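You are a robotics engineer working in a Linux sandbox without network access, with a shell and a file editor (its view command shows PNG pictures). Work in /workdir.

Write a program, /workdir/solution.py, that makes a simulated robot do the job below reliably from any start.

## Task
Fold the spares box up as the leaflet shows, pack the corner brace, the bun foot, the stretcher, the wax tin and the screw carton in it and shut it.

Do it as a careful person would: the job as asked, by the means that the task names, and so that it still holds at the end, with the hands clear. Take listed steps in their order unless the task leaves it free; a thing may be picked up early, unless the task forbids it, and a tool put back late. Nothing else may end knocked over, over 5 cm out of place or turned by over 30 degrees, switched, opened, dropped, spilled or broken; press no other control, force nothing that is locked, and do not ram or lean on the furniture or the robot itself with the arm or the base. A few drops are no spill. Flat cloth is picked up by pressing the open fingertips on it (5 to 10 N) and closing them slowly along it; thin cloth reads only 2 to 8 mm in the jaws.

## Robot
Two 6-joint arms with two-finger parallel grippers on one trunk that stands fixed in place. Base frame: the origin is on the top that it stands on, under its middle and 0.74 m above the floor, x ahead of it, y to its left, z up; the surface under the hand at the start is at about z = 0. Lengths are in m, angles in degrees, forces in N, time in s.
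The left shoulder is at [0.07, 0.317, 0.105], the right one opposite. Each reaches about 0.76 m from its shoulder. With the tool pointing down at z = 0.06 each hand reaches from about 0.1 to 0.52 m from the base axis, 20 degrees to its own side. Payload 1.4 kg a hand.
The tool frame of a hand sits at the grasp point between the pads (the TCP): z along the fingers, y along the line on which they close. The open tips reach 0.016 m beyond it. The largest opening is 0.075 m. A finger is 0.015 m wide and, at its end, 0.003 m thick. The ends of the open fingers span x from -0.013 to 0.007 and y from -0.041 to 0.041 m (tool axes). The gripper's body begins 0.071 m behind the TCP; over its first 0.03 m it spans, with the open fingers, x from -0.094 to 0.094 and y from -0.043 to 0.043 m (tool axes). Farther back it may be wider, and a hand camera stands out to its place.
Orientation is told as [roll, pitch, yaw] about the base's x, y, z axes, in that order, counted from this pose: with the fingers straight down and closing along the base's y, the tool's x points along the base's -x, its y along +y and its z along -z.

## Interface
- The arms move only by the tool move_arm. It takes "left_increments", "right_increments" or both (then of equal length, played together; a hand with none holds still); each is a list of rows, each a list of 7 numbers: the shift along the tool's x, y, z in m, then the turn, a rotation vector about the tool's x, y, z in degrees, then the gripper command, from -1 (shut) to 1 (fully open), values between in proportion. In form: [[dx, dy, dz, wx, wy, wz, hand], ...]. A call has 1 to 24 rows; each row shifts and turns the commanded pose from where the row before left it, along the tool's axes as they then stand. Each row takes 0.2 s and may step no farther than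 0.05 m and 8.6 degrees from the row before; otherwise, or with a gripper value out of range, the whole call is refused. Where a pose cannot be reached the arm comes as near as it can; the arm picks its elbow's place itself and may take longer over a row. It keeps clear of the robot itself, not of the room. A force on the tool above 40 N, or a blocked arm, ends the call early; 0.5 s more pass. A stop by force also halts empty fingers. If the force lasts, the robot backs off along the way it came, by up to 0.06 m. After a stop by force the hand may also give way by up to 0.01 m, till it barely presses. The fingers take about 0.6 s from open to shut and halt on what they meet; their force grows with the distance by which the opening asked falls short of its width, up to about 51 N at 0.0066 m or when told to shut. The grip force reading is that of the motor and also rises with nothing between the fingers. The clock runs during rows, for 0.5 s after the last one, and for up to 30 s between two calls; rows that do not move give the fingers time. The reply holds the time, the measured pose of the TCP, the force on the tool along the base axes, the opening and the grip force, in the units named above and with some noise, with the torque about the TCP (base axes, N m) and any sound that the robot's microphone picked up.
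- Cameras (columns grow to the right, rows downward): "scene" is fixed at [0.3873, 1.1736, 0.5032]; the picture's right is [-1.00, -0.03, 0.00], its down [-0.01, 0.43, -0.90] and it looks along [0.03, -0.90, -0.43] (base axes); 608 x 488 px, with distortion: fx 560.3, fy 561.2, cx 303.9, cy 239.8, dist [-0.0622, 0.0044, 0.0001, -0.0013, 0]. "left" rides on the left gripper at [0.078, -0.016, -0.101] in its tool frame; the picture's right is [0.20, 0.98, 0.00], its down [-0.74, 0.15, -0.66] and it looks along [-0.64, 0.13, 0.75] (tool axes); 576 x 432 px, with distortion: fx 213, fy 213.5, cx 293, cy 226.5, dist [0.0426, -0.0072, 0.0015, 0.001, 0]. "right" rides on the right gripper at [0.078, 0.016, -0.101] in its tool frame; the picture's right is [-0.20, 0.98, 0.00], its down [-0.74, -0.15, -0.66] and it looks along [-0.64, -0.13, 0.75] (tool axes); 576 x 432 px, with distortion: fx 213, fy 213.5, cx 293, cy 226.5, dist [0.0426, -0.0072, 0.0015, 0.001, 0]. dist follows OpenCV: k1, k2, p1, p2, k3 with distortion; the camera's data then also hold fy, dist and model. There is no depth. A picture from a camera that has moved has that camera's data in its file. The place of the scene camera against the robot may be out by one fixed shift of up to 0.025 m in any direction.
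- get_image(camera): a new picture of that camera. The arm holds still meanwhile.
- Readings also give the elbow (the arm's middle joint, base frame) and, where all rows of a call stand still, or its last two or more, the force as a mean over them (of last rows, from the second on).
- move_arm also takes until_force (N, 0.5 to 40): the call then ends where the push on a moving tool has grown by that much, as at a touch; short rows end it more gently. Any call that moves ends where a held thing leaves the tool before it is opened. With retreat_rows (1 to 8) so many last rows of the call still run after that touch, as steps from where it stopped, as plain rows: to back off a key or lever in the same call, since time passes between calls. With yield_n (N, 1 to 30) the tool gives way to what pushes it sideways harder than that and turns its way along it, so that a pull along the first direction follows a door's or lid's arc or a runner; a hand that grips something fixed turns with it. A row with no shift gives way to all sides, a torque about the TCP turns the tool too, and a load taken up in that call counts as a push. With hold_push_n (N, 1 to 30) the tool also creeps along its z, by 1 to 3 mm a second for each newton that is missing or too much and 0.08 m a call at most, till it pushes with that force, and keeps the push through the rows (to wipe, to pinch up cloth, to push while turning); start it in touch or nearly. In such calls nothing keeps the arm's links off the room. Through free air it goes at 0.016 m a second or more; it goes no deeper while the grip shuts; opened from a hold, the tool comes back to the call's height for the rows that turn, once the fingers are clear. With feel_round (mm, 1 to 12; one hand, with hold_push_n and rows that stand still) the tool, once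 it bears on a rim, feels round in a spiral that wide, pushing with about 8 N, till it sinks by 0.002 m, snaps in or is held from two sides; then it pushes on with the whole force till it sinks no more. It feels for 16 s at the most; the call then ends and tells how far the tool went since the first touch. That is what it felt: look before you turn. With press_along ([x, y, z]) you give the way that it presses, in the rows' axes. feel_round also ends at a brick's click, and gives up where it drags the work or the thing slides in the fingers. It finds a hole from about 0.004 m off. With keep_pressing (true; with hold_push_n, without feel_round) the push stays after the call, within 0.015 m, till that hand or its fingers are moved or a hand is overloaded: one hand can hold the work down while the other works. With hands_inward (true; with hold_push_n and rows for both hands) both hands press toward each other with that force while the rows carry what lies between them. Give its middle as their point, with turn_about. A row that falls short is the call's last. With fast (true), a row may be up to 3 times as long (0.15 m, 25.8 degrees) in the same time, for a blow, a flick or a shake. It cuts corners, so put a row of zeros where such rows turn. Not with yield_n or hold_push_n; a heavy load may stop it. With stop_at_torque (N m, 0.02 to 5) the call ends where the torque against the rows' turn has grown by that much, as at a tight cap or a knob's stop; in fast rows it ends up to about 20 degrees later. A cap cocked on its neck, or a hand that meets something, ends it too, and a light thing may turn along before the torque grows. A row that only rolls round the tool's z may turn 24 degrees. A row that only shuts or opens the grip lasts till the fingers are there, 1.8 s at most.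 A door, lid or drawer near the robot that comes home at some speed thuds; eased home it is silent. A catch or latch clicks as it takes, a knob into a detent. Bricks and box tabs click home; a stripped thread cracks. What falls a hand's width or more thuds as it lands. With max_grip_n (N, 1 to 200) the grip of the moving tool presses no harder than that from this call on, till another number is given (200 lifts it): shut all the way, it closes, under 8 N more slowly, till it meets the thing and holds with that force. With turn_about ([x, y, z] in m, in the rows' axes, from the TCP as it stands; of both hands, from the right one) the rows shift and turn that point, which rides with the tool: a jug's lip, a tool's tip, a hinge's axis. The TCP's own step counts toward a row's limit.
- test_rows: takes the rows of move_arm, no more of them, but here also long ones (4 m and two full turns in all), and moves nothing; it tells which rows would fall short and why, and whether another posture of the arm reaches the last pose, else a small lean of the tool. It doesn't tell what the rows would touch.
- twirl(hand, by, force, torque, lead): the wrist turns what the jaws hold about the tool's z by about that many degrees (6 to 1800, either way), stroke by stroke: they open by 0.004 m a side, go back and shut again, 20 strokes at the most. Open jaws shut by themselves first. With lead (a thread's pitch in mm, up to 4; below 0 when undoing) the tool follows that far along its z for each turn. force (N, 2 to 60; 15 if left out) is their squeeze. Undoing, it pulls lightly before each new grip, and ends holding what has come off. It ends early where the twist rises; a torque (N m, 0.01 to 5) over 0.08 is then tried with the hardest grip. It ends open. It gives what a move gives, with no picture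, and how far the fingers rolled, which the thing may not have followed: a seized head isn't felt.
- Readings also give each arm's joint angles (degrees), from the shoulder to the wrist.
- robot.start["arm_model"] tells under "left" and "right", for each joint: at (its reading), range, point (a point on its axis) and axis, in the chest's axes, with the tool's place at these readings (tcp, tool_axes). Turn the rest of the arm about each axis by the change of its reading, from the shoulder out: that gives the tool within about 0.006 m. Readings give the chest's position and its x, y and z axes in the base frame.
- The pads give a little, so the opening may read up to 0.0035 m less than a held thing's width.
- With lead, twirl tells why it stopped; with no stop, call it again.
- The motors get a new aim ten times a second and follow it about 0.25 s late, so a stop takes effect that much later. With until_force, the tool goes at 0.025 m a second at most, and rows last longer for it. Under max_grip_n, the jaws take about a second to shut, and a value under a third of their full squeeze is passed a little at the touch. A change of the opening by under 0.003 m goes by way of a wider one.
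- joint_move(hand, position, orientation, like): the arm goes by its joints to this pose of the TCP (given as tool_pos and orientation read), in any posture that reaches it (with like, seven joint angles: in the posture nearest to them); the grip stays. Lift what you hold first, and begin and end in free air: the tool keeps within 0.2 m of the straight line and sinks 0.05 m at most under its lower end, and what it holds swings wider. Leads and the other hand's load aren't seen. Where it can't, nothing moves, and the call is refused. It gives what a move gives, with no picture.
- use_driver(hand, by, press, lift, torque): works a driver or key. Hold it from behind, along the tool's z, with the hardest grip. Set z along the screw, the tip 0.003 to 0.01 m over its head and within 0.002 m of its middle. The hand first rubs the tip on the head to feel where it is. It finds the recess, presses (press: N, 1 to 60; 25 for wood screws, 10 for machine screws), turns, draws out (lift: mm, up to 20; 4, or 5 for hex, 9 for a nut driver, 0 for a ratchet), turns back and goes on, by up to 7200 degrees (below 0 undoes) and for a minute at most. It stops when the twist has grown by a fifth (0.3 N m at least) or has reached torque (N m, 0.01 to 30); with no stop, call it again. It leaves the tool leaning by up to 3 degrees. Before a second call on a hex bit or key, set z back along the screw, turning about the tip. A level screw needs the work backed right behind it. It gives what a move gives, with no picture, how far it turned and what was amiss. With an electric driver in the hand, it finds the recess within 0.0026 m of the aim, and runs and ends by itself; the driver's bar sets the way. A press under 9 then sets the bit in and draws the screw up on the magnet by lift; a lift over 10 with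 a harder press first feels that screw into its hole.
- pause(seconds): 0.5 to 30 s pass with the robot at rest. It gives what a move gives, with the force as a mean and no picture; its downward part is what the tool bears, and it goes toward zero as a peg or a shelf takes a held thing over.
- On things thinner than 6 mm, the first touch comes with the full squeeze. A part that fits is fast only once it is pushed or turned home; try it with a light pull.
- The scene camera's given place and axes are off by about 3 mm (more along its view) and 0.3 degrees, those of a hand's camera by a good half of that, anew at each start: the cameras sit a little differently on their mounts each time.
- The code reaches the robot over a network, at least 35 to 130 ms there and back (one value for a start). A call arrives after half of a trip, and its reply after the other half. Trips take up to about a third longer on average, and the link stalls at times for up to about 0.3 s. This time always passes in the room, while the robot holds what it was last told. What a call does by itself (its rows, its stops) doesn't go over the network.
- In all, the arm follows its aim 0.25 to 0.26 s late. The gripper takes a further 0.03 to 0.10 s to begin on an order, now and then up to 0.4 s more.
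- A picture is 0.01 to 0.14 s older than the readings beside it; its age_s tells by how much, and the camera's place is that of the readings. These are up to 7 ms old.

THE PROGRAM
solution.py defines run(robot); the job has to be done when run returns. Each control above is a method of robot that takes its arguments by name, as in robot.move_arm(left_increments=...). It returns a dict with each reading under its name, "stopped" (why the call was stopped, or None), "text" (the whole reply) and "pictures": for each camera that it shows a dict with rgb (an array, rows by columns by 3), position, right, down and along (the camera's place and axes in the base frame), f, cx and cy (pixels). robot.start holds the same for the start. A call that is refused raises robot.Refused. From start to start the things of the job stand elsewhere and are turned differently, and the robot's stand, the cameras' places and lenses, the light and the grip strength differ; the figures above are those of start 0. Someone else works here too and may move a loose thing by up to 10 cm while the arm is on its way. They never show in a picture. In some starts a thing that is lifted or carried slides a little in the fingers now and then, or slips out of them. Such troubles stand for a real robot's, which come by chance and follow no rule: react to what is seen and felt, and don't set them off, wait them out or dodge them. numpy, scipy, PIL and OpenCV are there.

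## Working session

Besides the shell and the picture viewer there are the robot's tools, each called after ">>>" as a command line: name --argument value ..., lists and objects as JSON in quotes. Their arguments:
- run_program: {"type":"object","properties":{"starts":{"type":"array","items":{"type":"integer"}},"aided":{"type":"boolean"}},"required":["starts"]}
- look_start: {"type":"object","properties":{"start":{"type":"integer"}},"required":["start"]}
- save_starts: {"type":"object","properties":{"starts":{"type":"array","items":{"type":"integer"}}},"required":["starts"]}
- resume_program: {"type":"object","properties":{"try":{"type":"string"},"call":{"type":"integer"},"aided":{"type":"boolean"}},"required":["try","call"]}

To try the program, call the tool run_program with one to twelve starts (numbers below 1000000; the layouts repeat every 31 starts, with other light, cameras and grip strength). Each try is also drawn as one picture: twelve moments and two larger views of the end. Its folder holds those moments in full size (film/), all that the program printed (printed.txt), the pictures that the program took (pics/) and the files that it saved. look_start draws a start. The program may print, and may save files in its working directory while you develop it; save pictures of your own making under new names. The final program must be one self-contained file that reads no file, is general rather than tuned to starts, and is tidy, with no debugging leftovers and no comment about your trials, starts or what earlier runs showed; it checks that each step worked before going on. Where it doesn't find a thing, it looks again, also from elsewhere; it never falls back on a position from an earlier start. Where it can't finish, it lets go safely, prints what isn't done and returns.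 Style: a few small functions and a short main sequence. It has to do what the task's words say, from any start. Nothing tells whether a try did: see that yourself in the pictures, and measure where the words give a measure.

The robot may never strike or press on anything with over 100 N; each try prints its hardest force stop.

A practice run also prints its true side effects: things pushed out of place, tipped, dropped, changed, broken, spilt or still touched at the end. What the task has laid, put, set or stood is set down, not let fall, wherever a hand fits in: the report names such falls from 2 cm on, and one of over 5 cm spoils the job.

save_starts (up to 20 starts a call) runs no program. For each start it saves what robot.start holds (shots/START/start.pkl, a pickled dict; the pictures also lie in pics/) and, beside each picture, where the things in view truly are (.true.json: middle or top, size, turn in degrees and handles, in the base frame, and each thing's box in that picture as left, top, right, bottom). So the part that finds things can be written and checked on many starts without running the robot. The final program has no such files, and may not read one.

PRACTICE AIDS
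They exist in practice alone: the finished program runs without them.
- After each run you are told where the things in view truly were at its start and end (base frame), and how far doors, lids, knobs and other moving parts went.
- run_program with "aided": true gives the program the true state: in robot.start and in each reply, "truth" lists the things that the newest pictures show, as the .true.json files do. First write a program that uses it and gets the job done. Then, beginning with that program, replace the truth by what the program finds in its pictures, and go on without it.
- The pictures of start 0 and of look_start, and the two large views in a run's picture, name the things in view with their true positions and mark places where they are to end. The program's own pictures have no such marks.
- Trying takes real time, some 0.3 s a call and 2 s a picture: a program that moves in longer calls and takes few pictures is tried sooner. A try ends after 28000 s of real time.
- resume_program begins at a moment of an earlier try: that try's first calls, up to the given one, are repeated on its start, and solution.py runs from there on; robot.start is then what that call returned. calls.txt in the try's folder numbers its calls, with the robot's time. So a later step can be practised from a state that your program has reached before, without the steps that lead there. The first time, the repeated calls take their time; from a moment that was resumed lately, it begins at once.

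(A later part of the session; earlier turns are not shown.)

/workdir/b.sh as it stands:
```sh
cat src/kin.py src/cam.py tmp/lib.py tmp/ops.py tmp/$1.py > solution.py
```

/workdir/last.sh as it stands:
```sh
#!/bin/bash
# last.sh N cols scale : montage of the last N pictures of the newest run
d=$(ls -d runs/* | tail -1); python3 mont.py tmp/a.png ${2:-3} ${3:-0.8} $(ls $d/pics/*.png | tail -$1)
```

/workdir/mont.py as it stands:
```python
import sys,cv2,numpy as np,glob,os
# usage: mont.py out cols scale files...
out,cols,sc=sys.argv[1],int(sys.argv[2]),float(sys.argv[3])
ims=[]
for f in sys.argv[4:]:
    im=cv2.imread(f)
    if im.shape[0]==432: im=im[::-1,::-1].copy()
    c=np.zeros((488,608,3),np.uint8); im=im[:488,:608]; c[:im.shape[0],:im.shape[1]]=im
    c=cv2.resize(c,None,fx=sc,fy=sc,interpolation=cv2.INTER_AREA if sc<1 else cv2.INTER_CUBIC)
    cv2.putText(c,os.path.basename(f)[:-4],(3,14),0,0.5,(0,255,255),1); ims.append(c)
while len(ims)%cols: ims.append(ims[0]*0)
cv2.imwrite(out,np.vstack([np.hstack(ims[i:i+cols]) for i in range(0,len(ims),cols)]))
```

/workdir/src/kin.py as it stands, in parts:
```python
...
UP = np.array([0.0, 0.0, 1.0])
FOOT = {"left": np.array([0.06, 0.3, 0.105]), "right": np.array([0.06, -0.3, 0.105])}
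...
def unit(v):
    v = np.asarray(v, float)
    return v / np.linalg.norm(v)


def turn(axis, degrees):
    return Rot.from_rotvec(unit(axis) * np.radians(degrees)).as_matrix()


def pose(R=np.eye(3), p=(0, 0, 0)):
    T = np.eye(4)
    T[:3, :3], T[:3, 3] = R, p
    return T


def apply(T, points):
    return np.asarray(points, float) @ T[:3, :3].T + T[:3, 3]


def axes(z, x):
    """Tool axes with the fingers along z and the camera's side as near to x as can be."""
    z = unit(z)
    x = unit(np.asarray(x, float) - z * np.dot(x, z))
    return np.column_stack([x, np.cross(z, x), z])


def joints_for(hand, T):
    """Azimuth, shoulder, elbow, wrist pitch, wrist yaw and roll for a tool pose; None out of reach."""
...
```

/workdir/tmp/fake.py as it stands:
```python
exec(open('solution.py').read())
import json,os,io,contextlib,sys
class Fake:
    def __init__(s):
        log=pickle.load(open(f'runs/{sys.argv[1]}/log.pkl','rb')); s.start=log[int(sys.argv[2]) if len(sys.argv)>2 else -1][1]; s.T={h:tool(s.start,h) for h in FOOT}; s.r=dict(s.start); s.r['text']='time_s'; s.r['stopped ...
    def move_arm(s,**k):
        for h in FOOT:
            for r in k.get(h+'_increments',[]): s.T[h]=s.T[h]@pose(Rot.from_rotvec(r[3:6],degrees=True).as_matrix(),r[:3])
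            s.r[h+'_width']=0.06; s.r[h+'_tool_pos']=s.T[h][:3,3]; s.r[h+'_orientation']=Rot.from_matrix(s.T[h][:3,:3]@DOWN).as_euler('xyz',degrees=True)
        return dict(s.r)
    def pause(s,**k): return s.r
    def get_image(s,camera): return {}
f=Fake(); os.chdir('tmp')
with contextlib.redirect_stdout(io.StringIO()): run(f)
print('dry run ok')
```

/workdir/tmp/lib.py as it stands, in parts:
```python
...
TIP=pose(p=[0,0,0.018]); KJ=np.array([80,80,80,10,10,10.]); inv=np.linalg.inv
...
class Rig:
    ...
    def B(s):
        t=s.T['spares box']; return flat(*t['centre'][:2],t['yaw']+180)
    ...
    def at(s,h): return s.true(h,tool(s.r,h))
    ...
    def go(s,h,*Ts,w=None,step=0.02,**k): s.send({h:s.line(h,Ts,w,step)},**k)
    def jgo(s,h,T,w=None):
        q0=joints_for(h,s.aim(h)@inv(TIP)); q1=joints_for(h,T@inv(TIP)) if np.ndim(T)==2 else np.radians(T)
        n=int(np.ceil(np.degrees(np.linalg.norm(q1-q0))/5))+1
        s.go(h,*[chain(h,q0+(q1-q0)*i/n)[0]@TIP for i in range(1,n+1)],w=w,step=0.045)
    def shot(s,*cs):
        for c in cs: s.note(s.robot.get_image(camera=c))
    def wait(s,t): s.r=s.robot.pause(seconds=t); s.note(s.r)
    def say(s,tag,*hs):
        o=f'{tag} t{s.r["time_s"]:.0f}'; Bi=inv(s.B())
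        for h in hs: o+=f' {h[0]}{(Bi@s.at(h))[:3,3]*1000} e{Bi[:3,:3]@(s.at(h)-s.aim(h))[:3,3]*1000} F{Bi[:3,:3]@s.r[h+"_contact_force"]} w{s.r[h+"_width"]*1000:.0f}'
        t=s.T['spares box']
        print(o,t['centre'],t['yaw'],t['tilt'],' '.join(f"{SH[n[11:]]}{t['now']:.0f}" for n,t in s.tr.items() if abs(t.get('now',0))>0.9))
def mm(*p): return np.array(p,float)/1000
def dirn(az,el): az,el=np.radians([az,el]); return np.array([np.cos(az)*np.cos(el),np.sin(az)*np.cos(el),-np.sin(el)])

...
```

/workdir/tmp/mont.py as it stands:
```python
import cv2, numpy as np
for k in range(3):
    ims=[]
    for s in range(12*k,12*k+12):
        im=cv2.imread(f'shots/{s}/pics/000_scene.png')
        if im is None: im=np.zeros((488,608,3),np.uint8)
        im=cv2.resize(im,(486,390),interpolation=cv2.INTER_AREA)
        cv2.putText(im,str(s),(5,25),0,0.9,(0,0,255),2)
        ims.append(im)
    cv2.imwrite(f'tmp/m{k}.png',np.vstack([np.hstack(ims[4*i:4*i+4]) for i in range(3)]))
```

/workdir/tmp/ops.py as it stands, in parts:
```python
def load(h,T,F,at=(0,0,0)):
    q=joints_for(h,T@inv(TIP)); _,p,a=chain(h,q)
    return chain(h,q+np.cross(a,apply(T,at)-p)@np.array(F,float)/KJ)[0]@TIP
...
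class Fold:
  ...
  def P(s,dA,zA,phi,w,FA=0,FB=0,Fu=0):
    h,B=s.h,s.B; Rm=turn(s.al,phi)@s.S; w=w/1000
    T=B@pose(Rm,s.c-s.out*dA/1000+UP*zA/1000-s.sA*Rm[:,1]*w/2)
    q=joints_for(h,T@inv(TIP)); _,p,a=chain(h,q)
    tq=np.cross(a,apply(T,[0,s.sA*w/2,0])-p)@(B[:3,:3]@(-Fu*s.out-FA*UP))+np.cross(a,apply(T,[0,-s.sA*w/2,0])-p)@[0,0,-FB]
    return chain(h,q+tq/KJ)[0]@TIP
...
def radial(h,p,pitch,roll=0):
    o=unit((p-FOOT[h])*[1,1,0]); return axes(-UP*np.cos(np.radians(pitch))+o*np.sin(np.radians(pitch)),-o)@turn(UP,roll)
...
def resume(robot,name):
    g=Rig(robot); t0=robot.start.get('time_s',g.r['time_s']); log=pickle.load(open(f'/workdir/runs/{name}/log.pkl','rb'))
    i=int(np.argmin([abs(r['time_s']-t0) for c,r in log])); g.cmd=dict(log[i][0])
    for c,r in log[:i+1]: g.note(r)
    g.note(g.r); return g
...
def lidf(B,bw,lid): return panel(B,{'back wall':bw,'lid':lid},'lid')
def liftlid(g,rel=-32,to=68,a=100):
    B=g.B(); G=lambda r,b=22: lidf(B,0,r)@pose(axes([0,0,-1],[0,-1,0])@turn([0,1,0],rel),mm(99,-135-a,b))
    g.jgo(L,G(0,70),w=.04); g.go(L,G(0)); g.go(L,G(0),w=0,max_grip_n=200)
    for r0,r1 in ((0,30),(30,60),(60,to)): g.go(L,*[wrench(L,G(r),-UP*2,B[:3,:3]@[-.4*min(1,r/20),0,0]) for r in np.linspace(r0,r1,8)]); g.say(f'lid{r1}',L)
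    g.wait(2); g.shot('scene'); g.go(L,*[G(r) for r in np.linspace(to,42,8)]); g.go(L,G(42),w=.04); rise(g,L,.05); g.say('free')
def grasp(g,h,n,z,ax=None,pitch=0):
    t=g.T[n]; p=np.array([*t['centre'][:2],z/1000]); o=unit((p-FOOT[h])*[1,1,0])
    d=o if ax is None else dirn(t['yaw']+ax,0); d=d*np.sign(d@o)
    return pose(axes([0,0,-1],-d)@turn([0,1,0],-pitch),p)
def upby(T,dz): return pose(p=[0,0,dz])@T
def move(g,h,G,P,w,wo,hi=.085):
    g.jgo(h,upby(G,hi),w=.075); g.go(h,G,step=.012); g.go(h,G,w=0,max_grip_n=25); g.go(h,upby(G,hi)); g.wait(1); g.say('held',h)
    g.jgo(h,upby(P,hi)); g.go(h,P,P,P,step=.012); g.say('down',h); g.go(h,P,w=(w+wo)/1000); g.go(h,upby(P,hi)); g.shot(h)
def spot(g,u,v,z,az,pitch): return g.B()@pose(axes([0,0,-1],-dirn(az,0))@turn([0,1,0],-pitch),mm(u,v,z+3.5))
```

>>> resume_program --try "040_start0" --call 316 --aided true

```text
start 0: the program crashed; ended at 799 s after 59 calls; force stops 0; side effects: none; picture: runs/043_start0/film.png
truly, at the start (base frame, m): spares box middle [0.322, 0.347, 0.002], turned 147.0 degrees; corner brace middle [0.435, 0.632, 0.016], turned -178.0 degrees; spares box inside top [0.321, 0.346, 0.003], turned 147.0 degrees; bun foot middle [0.523, 0.565, 0.014], turned -6.0 degrees; stretcher middle [0.657, 0.497, 0.011], turned -155.0 degrees; wax tin middle [0.284, -0.018, 0.011], turned -149.0 degrees; screw carton middle [0.14, -0.204, 0.013], turned -78.0 degrees; spares box right front ear middle [0.275, 0.509, 0.002], turned to -0.0 degrees (shut 90.0, open 0.0); spares box right side middle [0.215, 0.417, 0.002], turned to 0.0 degrees (shut 90.0, open 0.0); spares box right back ear middle [0.156, 0.325, 0.002], turned to 0.0 degrees (shut 90.0, open 0.0); tape measure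 middle [0.198, -0.071, 0.019], turned -49.0 degrees; spares box front wall middle [0.382, 0.439, 0.002], turned to -0.0 degrees (shut 90.0, open 0.0); spares box wall top middle [0.397, 0.463, 0.002], turned to -0.0 degrees (shut 90.0, open 0.0); spares box inner wall middle [0.413, 0.487, 0.002], turned to -0.0 degrees (shut 90.0, open 0.0); spares box back wall middle [0.262, 0.255, 0.002], turned to -0.0 degrees (shut 90.0, open 0.0); spares box right lid wing middle [0.105, 0.229, 0.002], turned to 0.0 degrees (shut 90.0, open 0.0)
truly, at the end (base frame, m): spares box middle [0.334, 0.272, 0.002], turned 140.0 degrees; corner brace middle [0.312, 0.3, 0.019], turned 140.0 degrees; spares box inside top [0.332, 0.27, 0.003], turned 140.0 degrees; bun foot middle [0.55, 0.577, 0.014], turned 18.0 degrees; stretcher middle [0.366, 0.308, 0.014], turned 139.0 degrees; wax tin middle [0.277, 0.263, 0.014], turned -37.0 degrees; screw carton middle [0.14, -0.204, 0.013], turned -78.0 degrees; spares box right back ear middle [0.22, 0.252, 0.028], turned to 74.0 degrees (shut 90.0, open 0.0); spares box right side middle [0.255, 0.337, 0.027], turned to 88.9 degrees (shut 90.0, open 0.0); spares box back wall middle [0.263, 0.188, 0.002], turned to 0.0 degrees (shut 90.0, open 0.0); spares box left back ear middle [0.334, 0.156, 0.028], turned to 74.4 degrees (shut 90.0, open 0.0); spares box wall top middle [0.386, 0.334, 0.053], turned to 80.8 degrees (shut 90.0, open 0.0); tape measure middle [0.198, -0.071, 0.019], turned -49.0 degrees; spares box inner wall middle [0.383, 0.331, 0.029], turned to 98.3 degrees (shut 90.0, open 0.0); spares box right front ear middle [0.33, 0.38, 0.028], turned to 89.6 degrees (shut 90.0, open 0.0); spares box front wall middle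 [0.388, 0.336, 0.027], turned to 89.5 degrees (shut 90.0, open 0.0)
truly, parts that move: spares box right front ear turns from 90 (shut) to 0 (open) degrees: -0 at the start, -0 to 89.6 on the way, 89.6 at the end; spares box right side turns from 90 (shut) to 0 (open) degrees: 0 at the start, 0 to 88.9 on the way, 88.9 at the end; spares box right back ear turns from 90 (shut) to 0 (open) degrees: 0 at the start, 0 to 74 on the way, 74 at the end; spares box front wall turns from 90 (shut) to 0 (open) degrees: -0 at the start, -0 to 89.5 on the way, 89.5 at the end; spares box wall top turns from 90 (shut) to 0 (open) degrees: -0 at the start, -0 to 80.8 on the way, 80.8 at the end; spares box inner wall turns from 90 (shut) to 0 (open) degrees: -0 at the start, -0 to 98.3 on the way, 98.3 at the end; spares box back wall turns from 90 (shut) to 0 (open) degrees: -0 at the start, -0.1 to -0 on the way, 0 at the end; spares box right lid wing turns from 90 (shut) to 0 (open) degrees: 0 at the start, 0 to 70.1 on the way, 70.1 at the end
 50.1  8.6] e[-0.8  0.1  1.1] F[ 0.2  1.1 -0.3] w19 [0.333, 0.271, 0.002] 140.0 0 IW98 FW90 WT81 RFE90 RS89 LS89 RBE74 LBE74
held t735 l[-155.   340.    97.2] e[-1.  -0.7  2.2] F[ 0.1 -0.   0.2] w35 [0.334, 0.272, 0.002] 140.0 0 RFE90 WT81 FW90 IW98 LW76 RS89 FL73
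down t742 l[-36.4   9.4  14. ] e[-1.4 -0.6  0.5] F[-0.2  0.4 -0.5] w35 [0.334, 0.272, 0.002] 140.0 0 RS89 RFE90 IW98 WT81 FW90 RBE74 LS89 LBE74
! ['stopped in row 1 (left hand): the held thing left the tool; the commanded p']
held t759 l[-43.9 345.3  95.1] e[-0.3 -0.6  2.1] F[-0.4 -0.6  0. ] w0 [0.334, 0.272, 0.002] 140.0 0 WT81 FW90 RFE90 IW98 LW76 RS89 FL73 LS89
down t767 l[52.3  4.1 14.9] e[ 0.3 -0.9  3.4] F[-0.4  0.   0.1] w0 [0.334, 0.272, 0.002] 140.0 0 LS89 LBE74 IW98 WT81 FW90 RFE90 RBE74 RS89
held t782 l[ 157.8 -259.3   91.8] e[-0.4  0.8  0.8] F[-1.5  1.3 -1. ] w50 [0.334, 0.272, 0.002] 140.0 0 LW76 FL73 LBE74 RW70 LS89 RBE74
down t790 l[-35.6 -44.5  13.1] e[-0.6 -0.5  3.6] F[-0.6  0.9  0. ] w50 [0.334, 0.272, 0.002] 140.0 0 RBE74 RS89 LBE74 IW98 RFE90 WT81 FW90 LS89
! ['right hand out of reach, approached as far as the arm can: row 7 (row 7: th']
Traceback (most recent call last):
  File "solution.py", line 339, in run
    G=grasp(g,R,'screw carton',10,0,0); p=np.array([.30,-.04,.01]); move(g,R,G,pose(radial(L,p,0),p),40,20); g.jgo(R,[25,-15,85,70,0,0]); g.shot('right')
                                                                    ~~~~^^^^^^^^^^^^^^^^^^^^^^^^^^^^^^^^^^^
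  File "solution.py", line 327, in move
    g.jgo(h,upby(G,hi),w=.075); g.go(h,G,step=.012); g.go(h,G,w=0,max_grip_n=25); g.go(h,upby(G,hi)); g.wait(1); g.say('held',h)
                                ~~~~^^^^^^^^^^^^^^^
  File "solution.py", line 163, in go
    def go(s,h,*Ts,w=None,step=0.02,**k): s.send({h:s.line(h,Ts,w,step)},**k)
                                          ~~~~~~^^^^^^^^^^^^^^^^^^^^^^^^^^^^^
  File "solution.py", line 150, in send
    if 'out of reach' in s.r['text']: raise Exception(s.r['text'][:200])
                                      ^^^^^^^^^^^^^^^^^^^^^^^^^^^^^^^^^^
Exception: time_s: 799.2
left_tool_pos: [0.2745, 0.2607, 0.1147]
left_orientation: [1.4, -5.0, 51.5]
left_contact_force: [-0.8, 0.8, -0.6]
left_torque: [-0.01, 0.01, -0.02]
left_width: 0.0621
left_finger_force:
```

```bash
cd /workdir && python3 - <<'E'
import pickle
log=pickle.load(open('runs/043_start0/log.pkl','rb'))
for c,r in log:
    t={x['name']:x for x in r.get('truth',[])}
    if 742<r['time_s']<762: print(r['time_s'],r['left_tool_pos'],r['left_width'],r['left_finger_force'],r['left_contact_force'],t.get('bun foot',{}).get('centre'),list(r.get('pictures',{})))
print(log[-1][1]['text'][-700:])
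E
tail -22 runs/043_start0/calls.txt | tr '\n' ';'; ./last.sh 6 3 0.8
```

```text
742.3 [0.302, 0.3076, 0.0304] 0.0354 23.8 [0.1, 0.4, -0.5] [0.523, 0.565, 0.014] []
743.2 [0.3019, 0.3075, 0.0297] 0.0444 0.0 [-0.3, 0.2, -1.5] [0.523, 0.565, 0.014] []
744.8 [0.3013, 0.3083, 0.1125] 0.0444 0.0 [-0.1, -1.0, -2.4] [0.523, 0.565, 0.014] []
750.2 [0.5097, 0.5445, 0.1164] 0.075 0.1 [-2.5, -1.2, -1.0] [0.523, 0.565, 0.014] []
751.0 [0.5136, 0.5564, 0.1111] 0.075 0.0 [-3.3, -2.9, -1.4] [0.523, 0.565, 0.014] []
753.1 [0.5148, 0.5567, 0.0285] 0.075 0.1 [2.8, 2.0, -0.7] [0.523, 0.565, 0.014] []
755.4 [0.5147, 0.557, 0.0271] 0.0221 0.0 [3.5, 2.2, -0.2] [0.55, 0.577, 0.014] []
756.3 [0.5143, 0.557, 0.0263] 0.0002 0.0 [-3.8, -0.9, -0.8] [0.55, 0.577, 0.014] []
757.8 [0.5128, 0.5579, 0.1105] 0.0002 0.1 [-4.3, -1.7, -2.9] [0.55, 0.577, 0.014] []
_joint angles: [4.6, -8.2, 0.0, 113.8, 72.7, 94.9, 56.1]
left_elbow: [0.043, 0.301, 0.3662]
right_tool_pos: [0.147, -0.2049, 0.0699]
right_orientation: [-1.7, 1.1, 106.0]
right_contact_force: [1.4, 2.7, 29.2]
right_torque: [-0.31, 1.16, -0.09]
right_width: 0.0748
right_finger_force: 0.0
right_joint angles: [63.5, -25.9, 0.0, 137.2, 68.3, 92.0, -42.5]
right_elbow: [0.0171, -0.3851, 0.343]
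right hand out of reach, approached as far as the arm can: row 7 (row 7: the arm would meet the robot's body; short by 0.004 m and 0.0 degrees)
right joints allow a turn about the tool's z of: [0.0, 0.0]
chest position: [0.0001, -0.0001, 0.1052]
chest axes: [[1.0, 0.0, 0.0], [0.0, 1.0, 0.0], [0.0, 0.0, 1.0]]
354 755.4 s move_arm;355 756.3 s move_arm;356 757.8 s move_arm;357 759.4 s pause;358 764.7 s move_arm;359 767.3 s move_arm;360 768.5 s move_arm;361 770.0 s move_arm;362 770.1 s get_image;363 774.8 s move_arm;364 776.9 s move_arm;365 778.9 s move_arm;366 780.4 s move_arm;367 782.0 s pause;368 787.0 s move_arm;369 789.6 s move_arm;370 790.5 s move_arm;371 792.1 s move_arm;372 792.2 s get_image;373 793.7 s move_arm;374 797.3 s move_arm;375 799.2 s move_arm;
```

View /workdir/tmp/a.png

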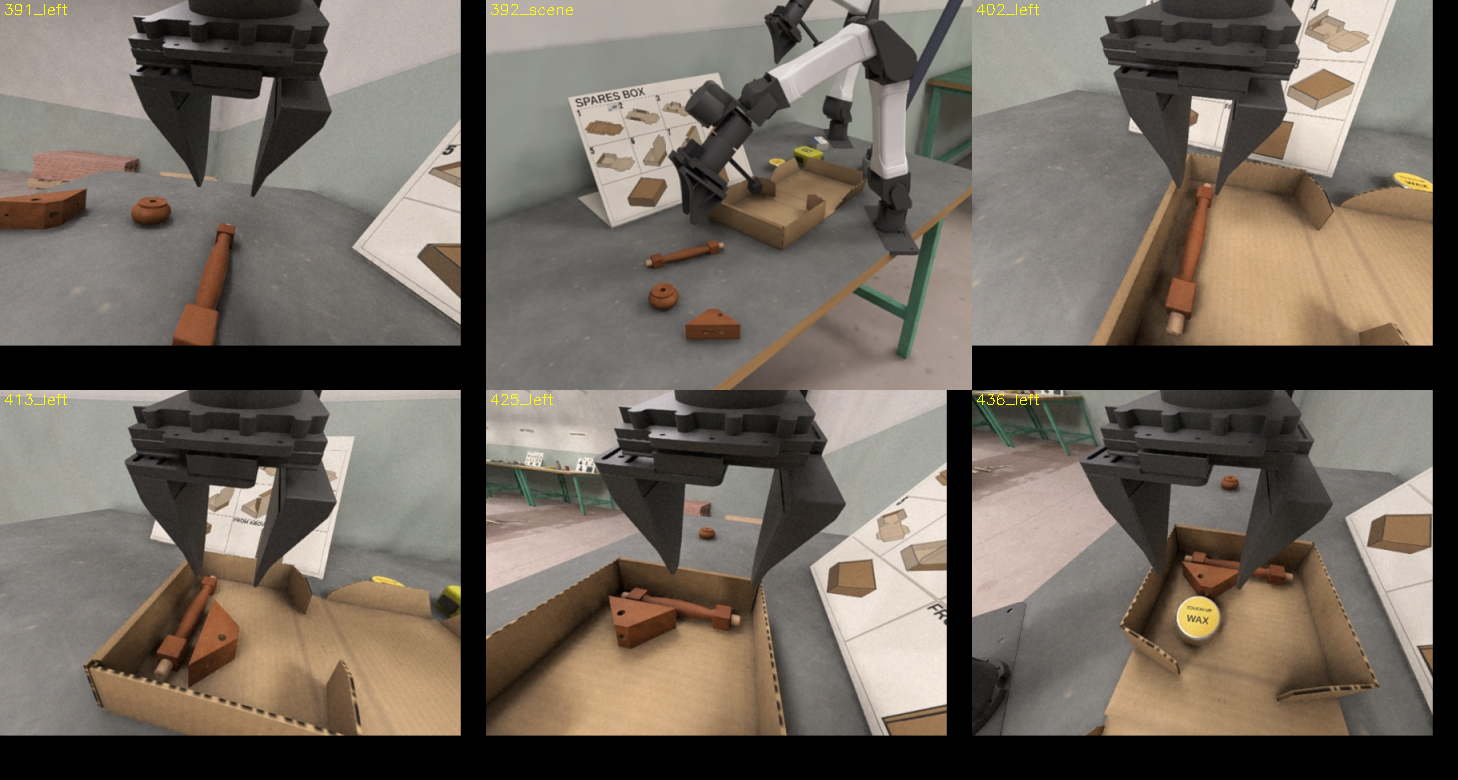

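```bash
cd /workdir && cat > tmp/exp8.py <<'E'
def run(robot):
    g=resume(robot,'043_start0'); g.shot('scene','right')
    move(g,L,grasp(g,L,'bun foot',3,None,30)@pose(p=[-.005,0,.002]),spot(g,52,5,3,90,30)@pose(p=[-.005,0,.002]),52,10)
    g.jgo(R,[35,-5,95,70,0,-60])
    G=pose(axes([0,0,-1],-dirn(-78,0)),[.14,-.204,.008]); print(np.degrees(joints_for(R,G@inv(TIP)))); p=np.array([.30,-.04,.008]); P=pose(radial(L,p,0),p);  print(np.degrees(joints_for(R,P@inv(TIP))))
    move(g,R,G,P,40,20); g.jgo(R,[25,-15,85,70,0,0]); g.T['screw carton']=dict(centre=[.3,-.04],yaw=-55)
    move(g,L,grasp(g,L,'screw carton',10,0,12),spot(g,45,-50,10,0,12),40,8)
    p=apply(g.B(),mm(50,-150,120)); g.jgo(L,pose(radial(L,p,20),p)); g.shot('scene')
    liftlid(g); g.shot('scene','left')
E
sh b.sh exp8; python3 tmp/fake.py 043_start0 -4 2>&1 | tail -6
```

```text
dry run ok
```

>>> resume_program --try "043_start0" --call 371 --aided true

```text
start 0: the program crashed; ended at 832 s after 19 calls; force stops 0; side effects: bun foot was let fall 5 cm into its place; picture: runs/044_start0/film.png
truly, at the start (base frame, m): spares box middle [0.322, 0.347, 0.002], turned 147.0 degrees; corner brace middle [0.435, 0.632, 0.016], turned -178.0 degrees; spares box inside top [0.321, 0.346, 0.003], turned 147.0 degrees; bun foot middle [0.523, 0.565, 0.014], turned -6.0 degrees; stretcher middle [0.657, 0.497, 0.011], turned -155.0 degrees; wax tin middle [0.284, -0.018, 0.011], turned -149.0 degrees; screw carton middle [0.14, -0.204, 0.013], turned -78.0 degrees; spares box right front ear middle [0.275, 0.509, 0.002], turned to -0.0 degrees (shut 90.0, open 0.0); spares box right side middle [0.215, 0.417, 0.002], turned to 0.0 degrees (shut 90.0, open 0.0); spares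 box right back ear middle [0.156, 0.325, 0.002], turned to 0.0 degrees (shut 90.0, open 0.0); tape measure middle [0.198, -0.071, 0.019], turned -49.0 degrees; spares box front wall middle [0.382, 0.439, 0.002], turned to -0.0 degrees (shut 90.0, open 0.0); spares box wall top middle [0.397, 0.463, 0.002], turned to -0.0 degrees (shut 90.0, open 0.0); spares box inner wall middle [0.413, 0.487, 0.002], turned to -0.0 degrees (shut 90.0, open 0.0); spares box back wall middle [0.262, 0.255, 0.002], turned to -0.0 degrees (shut 90.0, open 0.0); spares box right lid wing middle [0.105, 0.229, 0.002], turned to 0.0 degrees (shut 90.0, open 0.0)
truly, at the end (base frame, m): spares box middle [0.334, 0.272, 0.002], turned 140.0 degrees; corner brace middle [0.418, 0.623, 0.016], turned 173.0 degrees; spares box inside top [0.333, 0.271, 0.003], turned 140.0 degrees; bun foot middle [0.52, 0.554, 0.014], turned 55.0 degrees; stretcher middle [0.366, 0.307, 0.014], turned 140.0 degrees; wax tin middle [0.278, 0.263, 0.014], turned -36.0 degrees; screw carton middle [0.14, -0.204, 0.013], turned -78.0 degrees; spares box left side middle [0.412, 0.206, 0.027], turned to 88.9 degrees (shut 90.0, open 0.0); spares box wall top middle [0.386, 0.334, 0.053], turned to 80.8 degrees (shut 90.0, open 0.0); spares box left front ear middle [0.441, 0.287, 0.028], turned to 89.6 degrees (shut 90.0, open 0.0); spares box left back ear middle [0.334, 0.156, 0.028], turned to 74.4 degrees (shut 90.0, open 0.0); spares box inner wall middle [0.383, 0.331, 0.029], turned to 98.3 degrees (shut 90.0, open 0.0); spares box front wall middle [0.388, 0.336, 0.027], turned to 89.5 degrees (shut 90.0, open 0.0); spares box back wall middle [0.263, 0.188, 0.002], turned to 0.0 degrees (shut 90.0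, open 0.0); spares box right side middle [0.255, 0.337, 0.027], turned to 88.9 degrees (shut 90.0, open 0.0); spares box right back ear middle [0.22, 0.252, 0.028], turned to 74.0 degrees (shut 90.0, open 0.0)
truly, parts that move: spares box right front ear turns from 90 (shut) to 0 (open) degrees: -0 at the start, -0 to 89.6 on the way, 89.6 at the end; spares box right side turns from 90 (shut) to 0 (open) degrees: 0 at the start, 0 to 88.9 on the way, 88.9 at the end; spares box right back ear turns from 90 (shut) to 0 (open) degrees: 0 at the start, 0 to 74 on the way, 74 at the end; spares box front wall turns from 90 (shut) to 0 (open) degrees: -0 at the start, -0 to 89.5 on the way, 89.5 at the end; spares box wall top turns from 90 (shut) to 0 (open) degrees: -0 at the start, -0 to 80.8 on the way, 80.8 at the end; spares box inner wall turns from 90 (shut) to 0 (open) degrees: -0 at the start, -0 to 98.3 on the way, 98.3 at the end; spares box back wall turns from 90 (shut) to 0 (open) degrees: -0 at the start, -0.1 to -0 on the way, 0 at the end; spares box right lid wing turns from 90 (shut) to 0 (open) degrees: 0 at the start, 0 to 70.1 on the way, 70.1 at the end
! ['stopped in row 5 (left hand): the held thing left the tool; the commanded p']
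held t808 l[-33.5 377.2  91.8] e[ 0.9 -0.8  3. ] F[-0.  -0.9 -0.2] w0 [0.334, 0.272, 0.002] 140.0 0 WT81 FW90 RFE90 IW98 LW76 FL73 RS89
down t817 l[52.8  9.8  9.9] e[ 0.8 -0.6  2.6] F[-0.6  0.1 -0.3] w0 [0.334, 0.272, 0.002] 140.0 0 LS89 LBE74 IW98 FW90 WT81 RFE90 RS89 RBE74
[ 30.7 -38.6 152.6  65.9   0.  108.7]
[ 40.2  20.  103.8  56.1   0.   95. ]
! ['right hand out of reach, approached as far as the arm can: row 1 (row 1: th']
Traceback (most recent call last):
  File "solution.py", line 335, in run
    move(g,R,G,P,40,20); g.jgo(R,[25,-15,85,70,0,0]); g.T['screw carton']=dict(centre=[.3,-.04],yaw=-55)
    ~~~~^^^^^^^^^^^^^^^
  File "solution.py", line 327, in move
    g.jgo(h,upby(G,hi),w=.075); g.go(h,G,step=.012); g.go(h,G,w=0,max_grip_n=25); g.go(h,upby(G,hi)); g.wait(1); g.say('held',h)
                                ~~~~^^^^^^^^^^^^^^^
  File "solution.py", line 163, in go
    def go(s,h,*Ts,w=None,step=0.02,**k): s.send({h:s.line(h,Ts,w,step)},**k)
                                          ~~~~~~^^^^^^^^^^^^^^^^^^^^^^^^^^^^^
  File "solution.py", line 150, in send
    if 'out of reach' in s.r['text']: raise Exception(s.r['text'][:200])
                                      ^^^^^^^^^^^^^^^^^^^^^^^^^^^^^^^^^^
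Exception: time_s: 832.1
left_tool_pos: [0.3726, 0.2411, 0.1089]
left_orientation: [0.4, -30.4, 51.5]
left_contact_force: [0.1, 0.2, 0.5]
left_torque: [-0.01, 0.02, 0.02]
left_width: 0.0619
left_finger_force: 0.
```

```bash
cd /workdir && python3 - <<'E'
import pickle
log=pickle.load(open('runs/044_start0/log.pkl','rb'))
for c,r in log:
    t={x['name']:x for x in r.get('truth',[])}
    if r['time_s']<810: print(r['time_s'],r['left_tool_pos'],r['left_orientation'],r['left_width'],r['left_finger_force'],r['left_contact_force'],t.get('bun foot',{}).get('centre'),t.get('bun foot',{}).get('tilt'))
print(log[-1][1]['text'][-650:-200])
from PIL import Image
a=Image.open('runs/043_start0/pics/391_left.png').rotate(180).crop((150,225,230,305)).resize((480,480),Image.LANCZOS)
b=Image.open('runs/043_start0/pics/392_scene.png').crop((185,335,260,410)).resize((480,480),Image.LANCZOS)
c=Image.open('runs/043_start0/pics/425_left.png').rotate(180).crop((130,20,470,300)).resize((583,480),Image.LANCZOS).point(lambda v:min(255,v*2))
o=Image.new('RGB',(1543,480)); o.paste(a,(0,0)); o.paste(b,(480,0)); o.paste(c,(960,0)); o.save('tmp/a.png')
E
```

```text
798.2 [0.5348, 0.5395, 0.1208] [-1.7, -27.7, 33.8] 0.075 0.1 [-3.5, -1.7, -1.3] [0.546, 0.581, 0.014] 0
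799.1 [0.5404, 0.5745, 0.1131] [-0.2, -29.8, 32.0] 0.075 0.0 [3.3, 1.2, 1.1] [0.546, 0.581, 0.014] 0
801.3 [0.5434, 0.5749, 0.0298] [-0.2, -30.2, 31.9] 0.075 0.1 [0.0, 0.0, 0.0] [0.546, 0.581, 0.014] 0
803.0 [0.5426, 0.5749, 0.0271] [0.1, -30.1, 31.6] 0.05 22.6 [-3.2, -2.6, -0.9] [0.547, 0.58, 0.014] 1
805.3 [0.5403, 0.5739, 0.1116] [-0.1, -29.8, 31.6] 0.0218 0.2 [3.5, 2.2, 0.3] [0.52, 0.554, 0.014] 0
806.2 [0.5406, 0.574, 0.1067] [0.1, -29.0, 31.8] 0.0 0.1 [2.5, 1.7, 0.5] [0.52, 0.554, 0.014] 0
4]
left_elbow: [0.0932, 0.289, 0.3689]
right_tool_pos: [0.1405, -0.2091, 0.1094]
right_orientation: [1.0, -1.8, -73.6]
right_contact_force: [-0.3, 0.4, 1.2]
right_torque: [-0.01, 0.03, 0.03]
right_width: 0.075
right_finger_force: 0.1
right_joint angles: [30.8, -39.1, 0.0, 133.5, 85.0, 92.0, 104.4]
right_elbow: [-0.066, -0.3749, 0.3101]
right hand out of reach, approached as far as the arm can: row 1 (row 1: the arm would meet the robot's body; sh
```

View /workdir/tmp/a.png

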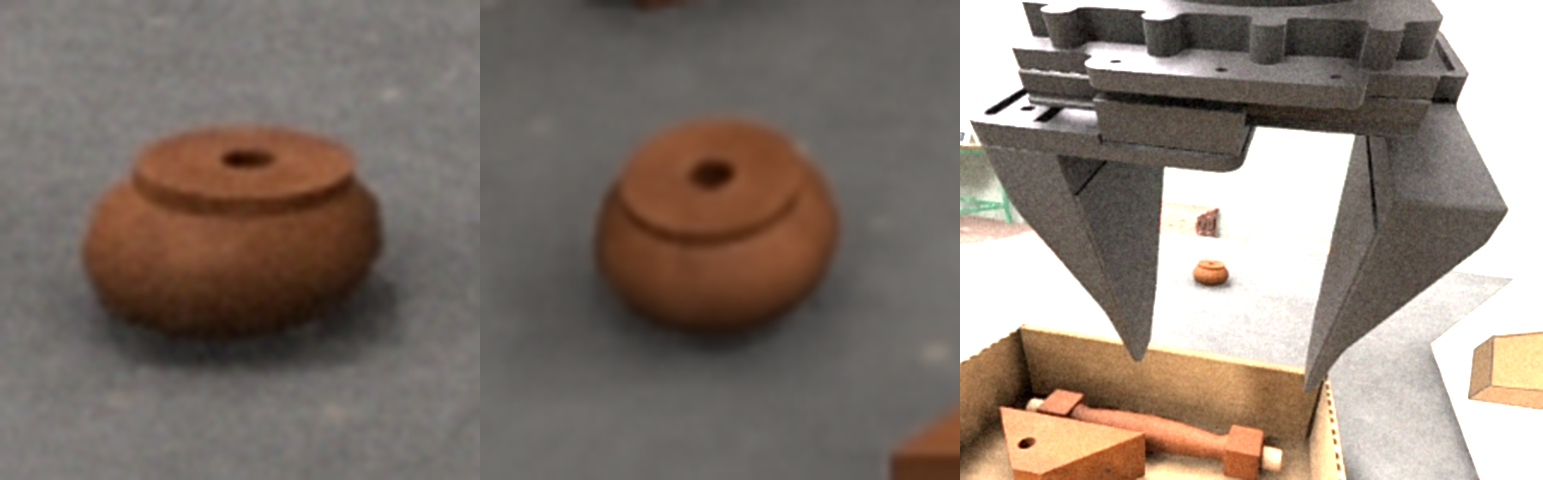

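```bash
cd /workdir && cat > tmp/exp9.py <<'E'
def run(robot):
    g=Rig(robot); n='bun foot'
    def trial(dx,z,F,pitch=22):
        c=np.array([*g.T[n]['centre'][:2],0]); o=unit((c-FOOT[L])*[1,1,0]); r=(c-FOOT[L])@o
        pitch=max(pitch,(r-.43)*220); G=pose(radial(L,c,pitch),c+o*dx/1000+UP*z/1000)
        g.jgo(L,upby(G,.04),w=.075); g.go(L,G,G,step=.012); g.go(L,G,w=0,max_grip_n=F); out=[]
        for k in range(3):
            t=g.T[n]; out.append(f"{(np.array(t['centre'])-c)@o*1000:.0f}/z{t['centre'][2]*1000:.0f}/t{t['tilt']}/w{g.r['left_width']*1000:.1f}")
            if k==0: g.go(L,upby(G,.006),step=.002)
            else: g.wait(4)
        print(dx,z,F,round(pitch),(g.at(L)[:3,3]-c)@o*1000//1,*out); g.go(L,G); g.go(L,G,w=.075); g.go(L,upby(G,.04))
    g.jgo(L,[30,10,85,65,0,0]); g.shot('left')
    for a in [(0,2,8),(0,2,25),(-4,2,8),(4,2,8),(-4,2,25),(4,2,25),(-8,2,8),(8,2,8),(-12,2,8),(12,2,8),(0,8,8),(8,2,25),(-8,2,25)]: trial(*a)
E
sh b.sh exp9
```

```text
(no output)
```

>>> run_program --starts '[0]' --aided true

```text
start 0: the program ran to its end; ended at 253 s after 119 calls; force stops 0; side effects: none; picture: runs/045_start0/film.png
truly, at the start (base frame, m): spares box middle [0.322, 0.347, 0.002], turned 147.0 degrees; corner brace middle [0.435, 0.632, 0.016], turned -178.0 degrees; spares box inside top [0.321, 0.346, 0.003], turned 147.0 degrees; bun foot middle [0.523, 0.565, 0.014], turned -6.0 degrees; stretcher middle [0.657, 0.497, 0.011], turned -155.0 degrees; wax tin middle [0.284, -0.018, 0.011], turned -149.0 degrees; screw carton middle [0.14, -0.204, 0.013], turned -78.0 degrees; spares box right front ear middle [0.275, 0.509, 0.002], turned to -0.0 degrees (shut 90.0, open 0.0); spares box right side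 middle [0.215, 0.417, 0.002], turned to 0.0 degrees (shut 90.0, open 0.0); spares box right back ear middle [0.156, 0.325, 0.002], turned to 0.0 degrees (shut 90.0, open 0.0); tape measure middle [0.198, -0.071, 0.019], turned -49.0 degrees; spares box front wall middle [0.382, 0.439, 0.002], turned to -0.0 degrees (shut 90.0, open 0.0); spares box wall top middle [0.397, 0.463, 0.002], turned to -0.0 degrees (shut 90.0, open 0.0); spares box inner wall middle [0.413, 0.487, 0.002], turned to -0.0 degrees (shut 90.0, open 0.0); spares box back wall middle [0.262, 0.255, 0.002], turned to -0.0 degrees (shut 90.0, open 0.0); spares box right lid wing middle [0.105, 0.229, 0.002], turned to 0.0 degrees (shut 90.0, open 0.0)
truly, at the end (base frame, m): spares box middle [0.322, 0.347, 0.002], turned 147.0 degrees; corner brace middle [0.435, 0.632, 0.016], turned -178.0 degrees; spares box inside top [0.321, 0.346, 0.003], turned 147.0 degrees; bun foot middle [0.56, 0.595, 0.014], turned -71.0 degrees; stretcher middle [0.657, 0.497, 0.011], turned -155.0 degrees; wax tin middle [0.284, -0.018, 0.011], turned -149.0 degrees; screw carton middle [0.14, -0.204, 0.013], turned -78.0 degrees; spares box inner wall middle [0.413, 0.487, 0.002], turned to -0.0 degrees (shut 90.0, open 0.0); spares box wall top middle [0.397, 0.463, 0.002], turned to -0.0 degrees (shut 90.0, open 0.0); spares box front wall middle [0.382, 0.439, 0.002], turned to -0.0 degrees (shut 90.0, open 0.0); spares box left front ear middle [0.488, 0.37, 0.002], turned to -0.0 degrees (shut 90.0, open 0.0); tape measure middle [0.198, -0.071, 0.019], turned -49.0 degrees; spares box right front ear middle [0.275, 0.509, 0.002], turned to -0.0 degrees (shut 90.0, open 0.0); spares box left side middle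 [0.428, 0.278, 0.002], turned to 0.0 degrees (shut 90.0, open 0.0); spares box right side middle [0.215, 0.417, 0.002], turned to 0.0 degrees (shut 90.0, open 0.0); spares box left lid wing middle [0.3, 0.101, 0.002], turned to 0.0 degrees (shut 90.0, open 0.0)
truly, parts that move: spares box right front ear turns from 90 (shut) to 0 (open) degrees: -0 at the start, -0 to -0 on the way, -0 at the end; spares box right side turns from 90 (shut) to 0 (open) degrees: 0 at the start, 0 to 0 on the way, 0 at the end; spares box right back ear turns from 90 (shut) to 0 (open) degrees: 0 at the start, 0 to 0 on the way, 0 at the end; spares box front wall turns from 90 (shut) to 0 (open) degrees: -0 at the start, -0 to -0 on the way, -0 at the end; spares box wall top turns from 90 (shut) to 0 (open) degrees: -0 at the start, -0 to -0 on the way, -0 at the end; spares box inner wall turns from 90 (shut) to 0 (open) degrees: -0 at the start, -0 to -0 on the way, -0 at the end; spares box back wall turns from 90 (shut) to 0 (open) degrees: -0 at the start, -0 to -0 on the way, -0 at the end; spares box right lid wing turns from 90 (shut) to 0 (open) degrees: 0 at the start, 0 to 0 on the way, 0 at the end
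0 2 8 23 -1.0 -1/z14/t0/w50.8 -0/z21/t0/w50.8 -0/z21/t0/w50.8
0 2 25 22 -1.0 0/z14/t0/w50.5 -1/z18/t1/w50.5 -1/z18/t1/w50.5
-4 2 8 22 -6.0 0/z14/t0/w50.4 -1/z16/t0/w50.4 -1/z17/t0/w50.4
4 2 8 22 2.0 0/z14/t0/w50.8 -1/z18/t0/w50.8 -1/z18/t0/w50.8
-4 2 25 22 -6.0 -1/z14/t0/w50.2 -1/z19/t0/w50.2 -1/z19/t0/w50.2
4 2 25 22 1.0 0/z14/t0/w50.5 -1/z17/t0/w50.5 -1/z17/t0/w50.5
-8 2 8 22 -10.0 19/z14/t0/w0.0 19/z14/t0/w0.0 19/z14/t0/w0.0
8 2 8 26 5.0 1/z14/t0/w50.9 -1/z17/t0/w50.9 -1/z17/t0/w50.9
-12 2 8 26 -14.0 14/z14/t0/w0.0 14/z14/t0/w0.0 14/z14/t0/w0.0
12 2 8 29 9.0 1/z14/t0/w50.9 -1/z16/t0/w50.9 -1/z16/t0/w50.9
0 8 8 29 -2.0 1/z14/t0/w50.5 -1/z19/t0/w50.5 -1/z19/t0/w50.5
8 2 25 29 4.0 1/z14/t0/w50.6 -2/z15/t1/w50.6 -2/z15/t1/w50.6
-8 2 25 29 -10.0 18/z14/t0/w0.0 18/z14/t0/w0.0 18/z14/t0/w0.0
```

```bash
cd /workdir && grep -n "81[5-9]\|82[0-9]" runs/044_start0/calls.txt | tail -8 | tr '\n' ';'; cat > tmp/exp8.py <<'E'
def run(robot):
    g=resume(robot,'043_start0'); g.shot('scene','right')
    def out(n): g.shot('scene'); return n in g.tr and np.linalg.norm(np.array(g.T[n]['centre'])-g.B()[:3,3])>.12
    for k in range(3):
        if out('corner brace'): move(g,L,grasp(g,L,'corner brace',5,0,25),spot(g,-35,10,5,0,25),36,8)
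        if out('bun foot'): move(g,L,grasp(g,L,'bun foot',2,None,30)@pose(p=[-.005,0,.002]),spot(g,52,5,2,90,30)@pose(p=[-.005,0,.002]),52,10)
    g.jgo(R,[35,-5,95,70,0,0]);  g.T['screw carton']=dict(centre=[.14,-.204],yaw=-78)
    G=grasp(g,R,'screw carton',8,0,-28); P=pose(p=[.14,.05,0])@G
    move(g,R,G,P,40,20,.045);  g.T['screw carton']=dict(centre=[.28,-.154],yaw=-78)
    p=np.array([.30,-.04,.008]); P=pose(radial(L,p,0),p)@pose(turn(UP,180))
    move(g,R,grasp(g,R,'screw carton',8,0,0),P,40,20,.05); g.jgo(R,[25,-15,85,70,0,0]); g.T['screw carton']=dict(centre=[.3,-.04],yaw=-55)
    move(g,L,grasp(g,L,'screw carton',6,0,12),spot(g,45,-50,6,0,12),40,8)
    p=apply(g.B(),mm(50,-150,120)); g.jgo(L,pose(radial(L,p,20),p)); g.shot('scene')
    liftlid(g); g.shot('scene','left')
E
sh b.sh exp8; python3 tmp/fake.py 043_start0 -4 2>&1 | tail -6
```

```text
383:383 816.7 s move_arm;384:384 817.8 s move_arm;385:385 819.4 s move_arm;386:386 819.4 s get_image;387:387 822.8 s move_arm;388:388 828.2 s move_arm;dry run ok
```

>>> resume_program --try "043_start0" --call 371 --aided true

```text
start 0: the program ran to its end; ended at 953 s after 91 calls; force stops 0; side effects: none; picture: runs/046_start0/film.png
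truly, at the start (base frame, m): spares box middle [0.322, 0.347, 0.002], turned 147.0 degrees; corner brace middle [0.435, 0.632, 0.016], turned -178.0 degrees; spares box inside top [0.321, 0.346, 0.003], turned 147.0 degrees; bun foot middle [0.523, 0.565, 0.014], turned -6.0 degrees; stretcher middle [0.657, 0.497, 0.011], turned -155.0 degrees; wax tin middle [0.284, -0.018, 0.011], turned -149.0 degrees; screw carton middle [0.14, -0.204, 0.013], turned -78.0 degrees; spares box right front ear middle [0.275, 0.509, 0.002], turned to -0.0 degrees (shut 90.0, open 0.0); spares box right side middle [0.215, 0.417, 0.002], turned to 0.0 degrees (shut 90.0, open 0.0); spares box right back ear middle [0.156, 0.325, 0.002], turned to 0.0 degrees (shut 90.0, open 0.0); tape measure middle [0.198, -0.071, 0.019], turned -49.0 degrees; spares box front wall middle [0.382, 0.439, 0.002], turned to -0.0 degrees (shut 90.0, open 0.0); spares box wall top middle [0.397, 0.463, 0.002], turned to -0.0 degrees (shut 90.0, open 0.0); spares box inner wall middle [0.413, 0.487, 0.002], turned to -0.0 degrees (shut 90.0, open 0.0); spares box back wall middle [0.262, 0.255, 0.002], turned to -0.0 degrees (shut 90.0, open 0.0); spares box right lid wing middle [0.105, 0.229, 0.002], turned to 0.0 degrees (shut 90.0, open 0.0)
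truly, at the end (base frame, m): spares box middle [0.334, 0.272, 0.002], turned 140.0 degrees; corner brace middle [0.311, 0.302, 0.019], turned 140.0 degrees; spares box inside top [0.333, 0.27, 0.003], turned 140.0 degrees; bun foot middle [0.375, 0.245, 0.017], turned 111.0 degrees; stretcher middle [0.366, 0.308, 0.014], turned 139.0 degrees; wax tin middle [0.274, 0.26, 0.014], turned -37.0 degrees; screw carton middle [0.339, 0.198, 0.016], turned -42.0 degrees; spares box left lid wing middle [0.284, 0.055, 0.058], turned to 76.1 degrees (shut 90.0, open 0.0); spares box lid flap middle [0.161, 0.066, 0.099], turned to 73.3 degrees (shut 90.0, open 0.0); spares box lid middle [0.202, 0.116, 0.04], turned to 29.2 degrees (shut 90.0, open 0.0); spares box left back ear middle [0.334, 0.155, 0.028], turned to 72.3 degrees (shut 90.0, open 0.0); spares box back wall middle [0.263, 0.188, 0.002], turned to -0.0 degrees (shut 90.0, open 0.0); spares box right lid wing middle [0.127, 0.187, 0.058], turned to 70.1 degrees (shut 90.0, open 0.0); spares box left side middle [0.412, 0.206, 0.027], turned to 88.9 degrees (shut 90.0, open 0.0); spares box right back ear middle [0.22, 0.252, 0.028], turned to 74.0 degrees (shut 90.0, open 0.0); spares box right side middle [0.256, 0.337, 0.027], turned to 88.9 degrees (shut 90.0, open 0.0)
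truly, parts that move: spares box right front ear turns from 90 (shut) to 0 (open) degrees: -0 at the start, -0 to 89.6 on the way, 89.6 at the end; spares box right side turns from 90 (shut) to 0 (open) degrees: 0 at the start, 0 to 88.9 on the way, 88.9 at the end; spares box right back ear turns from 90 (shut) to 0 (open) degrees: 0 at the start, 0 to 74 on the way, 74 at the end; spares box front wall turns from 90 (shut) to 0 (open) degrees: -0 at the start, -0 to 89.5 on the way, 89.5 at the end; spares box wall top turns from 90 (shut) to 0 (open) degrees: -0 at the start, -0 to 80.8 on the way, 80.8 at the end; spares box inner wall turns from 90 (shut) to 0 (open) degrees: -0 at the start, -0 to 98.3 on the way, 98.3 at the end; spares box back wall turns from 90 (shut) to 0 (open) degrees: -0 at the start, -0 to 1.5 on the way, -0 at the end; spares box right lid wing turns from 90 (shut) to 0 (open) degrees: 0 at the start, 0 to 70.1 on the way, 70.1 at the end
held t808 l[-159.6  321.1   97. ] e[ 1.7 -1.8  7. ] F[ 1.  -1.1 -0.5] w35 [0.334, 0.272, 0.002] 140.0 0 RFE90 WT81 FW90 IW98 LW76 RS89 LFE90 FL73
down t815 l[-34.6  10.2  12.3] e[0.4 0.2 3.8] F[-0.2  0.4  2. ] w35 [0.334, 0.272, 0.002] 140.0 0 RS89 RFE90 IW98 FW90 WT81 RBE74 LFE90 LS89
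! ['stopped in row 5 (left hand): the held thing left the tool; the commanded p']
held t833 l[-32.5 377.   89.2] e[ 1.9 -1.   1.5] F[-0.5 -0.7  0. ] w0 [0.334, 0.272, 0.002] 140.0 0 WT81 FW90 RFE90 IW98 LW76 FL73 RS89
down t842 l[52.5  9.5  8.3] e[ 0.5 -0.8  2. ] F[-0.2 -0.3  0.3] w0 [0.334, 0.272, 0.002] 140.0 0 LS89 LBE74 IW98 FW90 WT81 RFE90 RS89 RBE74
held t857 l[-45.3 336.   86. ] e[ 1.2 -0.4 -1.8] F[-0.3  0.4 -0.3] w51 [0.334, 0.272, 0.002] 140.0 0 WT81 RFE90 FW90 IW98 LFE90 LW76 RS89 FL73
down t865 l[52.1  9.2  7.2] e[ 0.1 -1.1  0.9] F[ 0.1 -0.2  0.8] w51 [0.334, 0.272, 0.002] 140.0 0 LS89 LFE90 LBE74 IW98 FW90 WT81 RFE90 RS89
held t881 r[ 158.4 -489.2   51.9] e[ 1.1  0.1 -1.1] F[ 1.1 -0.   0. ] w40 [0.334, 0.272, 0.002] 140.0 0 LS89 WT81 LFE90 LBE74 IW98 FW90 RFE90
down t886 r[ 231.  -360.9   16.9] e[-1.5  0.2  8.9] F[0.3 1.2 4.4] w40 [0.334, 0.272, 0.002] 140.0 0 LS89 WT81 LFE90 LBE74 IW98 FW90 RFE90
held t897 r[ 232.2 -363.6   56.7] e[-0.3 -2.5 -1.3] F[ 0.5  0.3 -1.1] w39 [0.334, 0.272, 0.002] 140.0 0 LS89 WT81 LFE90 LBE74 IW98 FW90 RBE74
down t901 r[ 174.5 -261.8   11. ] e[-0. -1.  3.] F[ 0.1 -0.8  1.2] w39 [0.334, 0.272, 0.002] 140.0 0 LW76 LS89 WT81 LFE90 LBE74 IW98 FW90
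held t920 l[ 171.7 -260.5   86.7] e[-2.8  0.4 -4.3] F[-0.5  0.9 -1. ] w40 [0.334, 0.272, 0.002] 140.0 0 LW76 FL73 LBE74 LS89 RW70 RBE74
down t926 l[ 45.  -50.3  10.4] e[ 0.  -0.3  0.9] F[ 0.2 -0.1 -0.4] w40 [0.334, 0.272, 0.002] 140.0 0 LBE74 LS89 RBE74 IW98 LFE90 WT81 FW90 RS89
lid30 t942 l[  99.8 -210.6   69.3] e[2.7 6.6 2.6] F[1.3 0.3 3.4] w2 [0.334, 0.272, 0.002] 140.0 0 LW90 LID27 FL73 LBE72 BW2 RW70 RBE74 LS89
lid60 t944 l[  98.6 -167.    98.3] e[0.8 2.9 2.1] F[-2.3 -0.7  1.4] w2 [0.334, 0.272, 0.002] 140.0 0 LW90 LID58 FL73 LBE72 BW1 LS89 RW70 RBE74
lid68 t946 l[  98.9 -152.7  101.6] e[0.5 2.5 2.1] F[-1.4 -0.2  2.7] w2 [0.334, 0.272, 0.002] 140.0 0 LW90 LBE72 LID66 FL73 LS89 RBE74 RW70
free t953 [0.334, 0.272, 0.002] 140.0 0 LW76 FL73 LID29 LBE72 RW70 LS89 RBE74
```

```bash
cd /workdir && tail -4 runs/046_start0/calls.txt; cat >> tmp/ops.py <<'E'
def pusher(g,v,z,pitch,u=20,roll=90,B=None):
    p=apply(g.B() if B is None else B,mm(u,v,z)); return pose(radial(R,p,pitch,roll),p)
def onlid(bw,lid,a): return apply(lidf(np.eye(4),bw,lid),mm(0,-135-a,-3))[1:]*1000
E
cat > tmp/exp9.py <<'E'
def run(robot):
    g=resume(robot,'046_start0'); B=g.B()
    p=apply(B,mm(-20,130,120)); g.jgo(L,pose(B[:3,:3]@axes([0,0,-1],[-1,0,0])@turn([0,1,0],-30),p))
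    g.jgo(R,[55,-5,95,55,0,60],w=0); g.jgo(R,pusher(g,-310,65,65)); g.go(R,pusher(g,-255,52,65),step=.008); g.say('under',R)
    for bw,lid,pitch in ((10,40,65),(30,50,65),(50,55,65),(62,58,65),(68,60,65),(74,62,60),(80,64,60)):
        g.go(R,pusher(g,*onlid(bw,lid,125),pitch,B=B),step=.006); g.wait(1); g.shot('scene'); g.say(f'{bw} {lid}',R)
    g.shot('left','right')
E
sh b.sh exp9; python3 tmp/fake.py 046_start0 2>&1 | tail -6
```

```text
459 951.7 s move_arm
460 952.8 s move_arm
461 952.9 s get_image
462 953.0 s get_image
dry run ok
```

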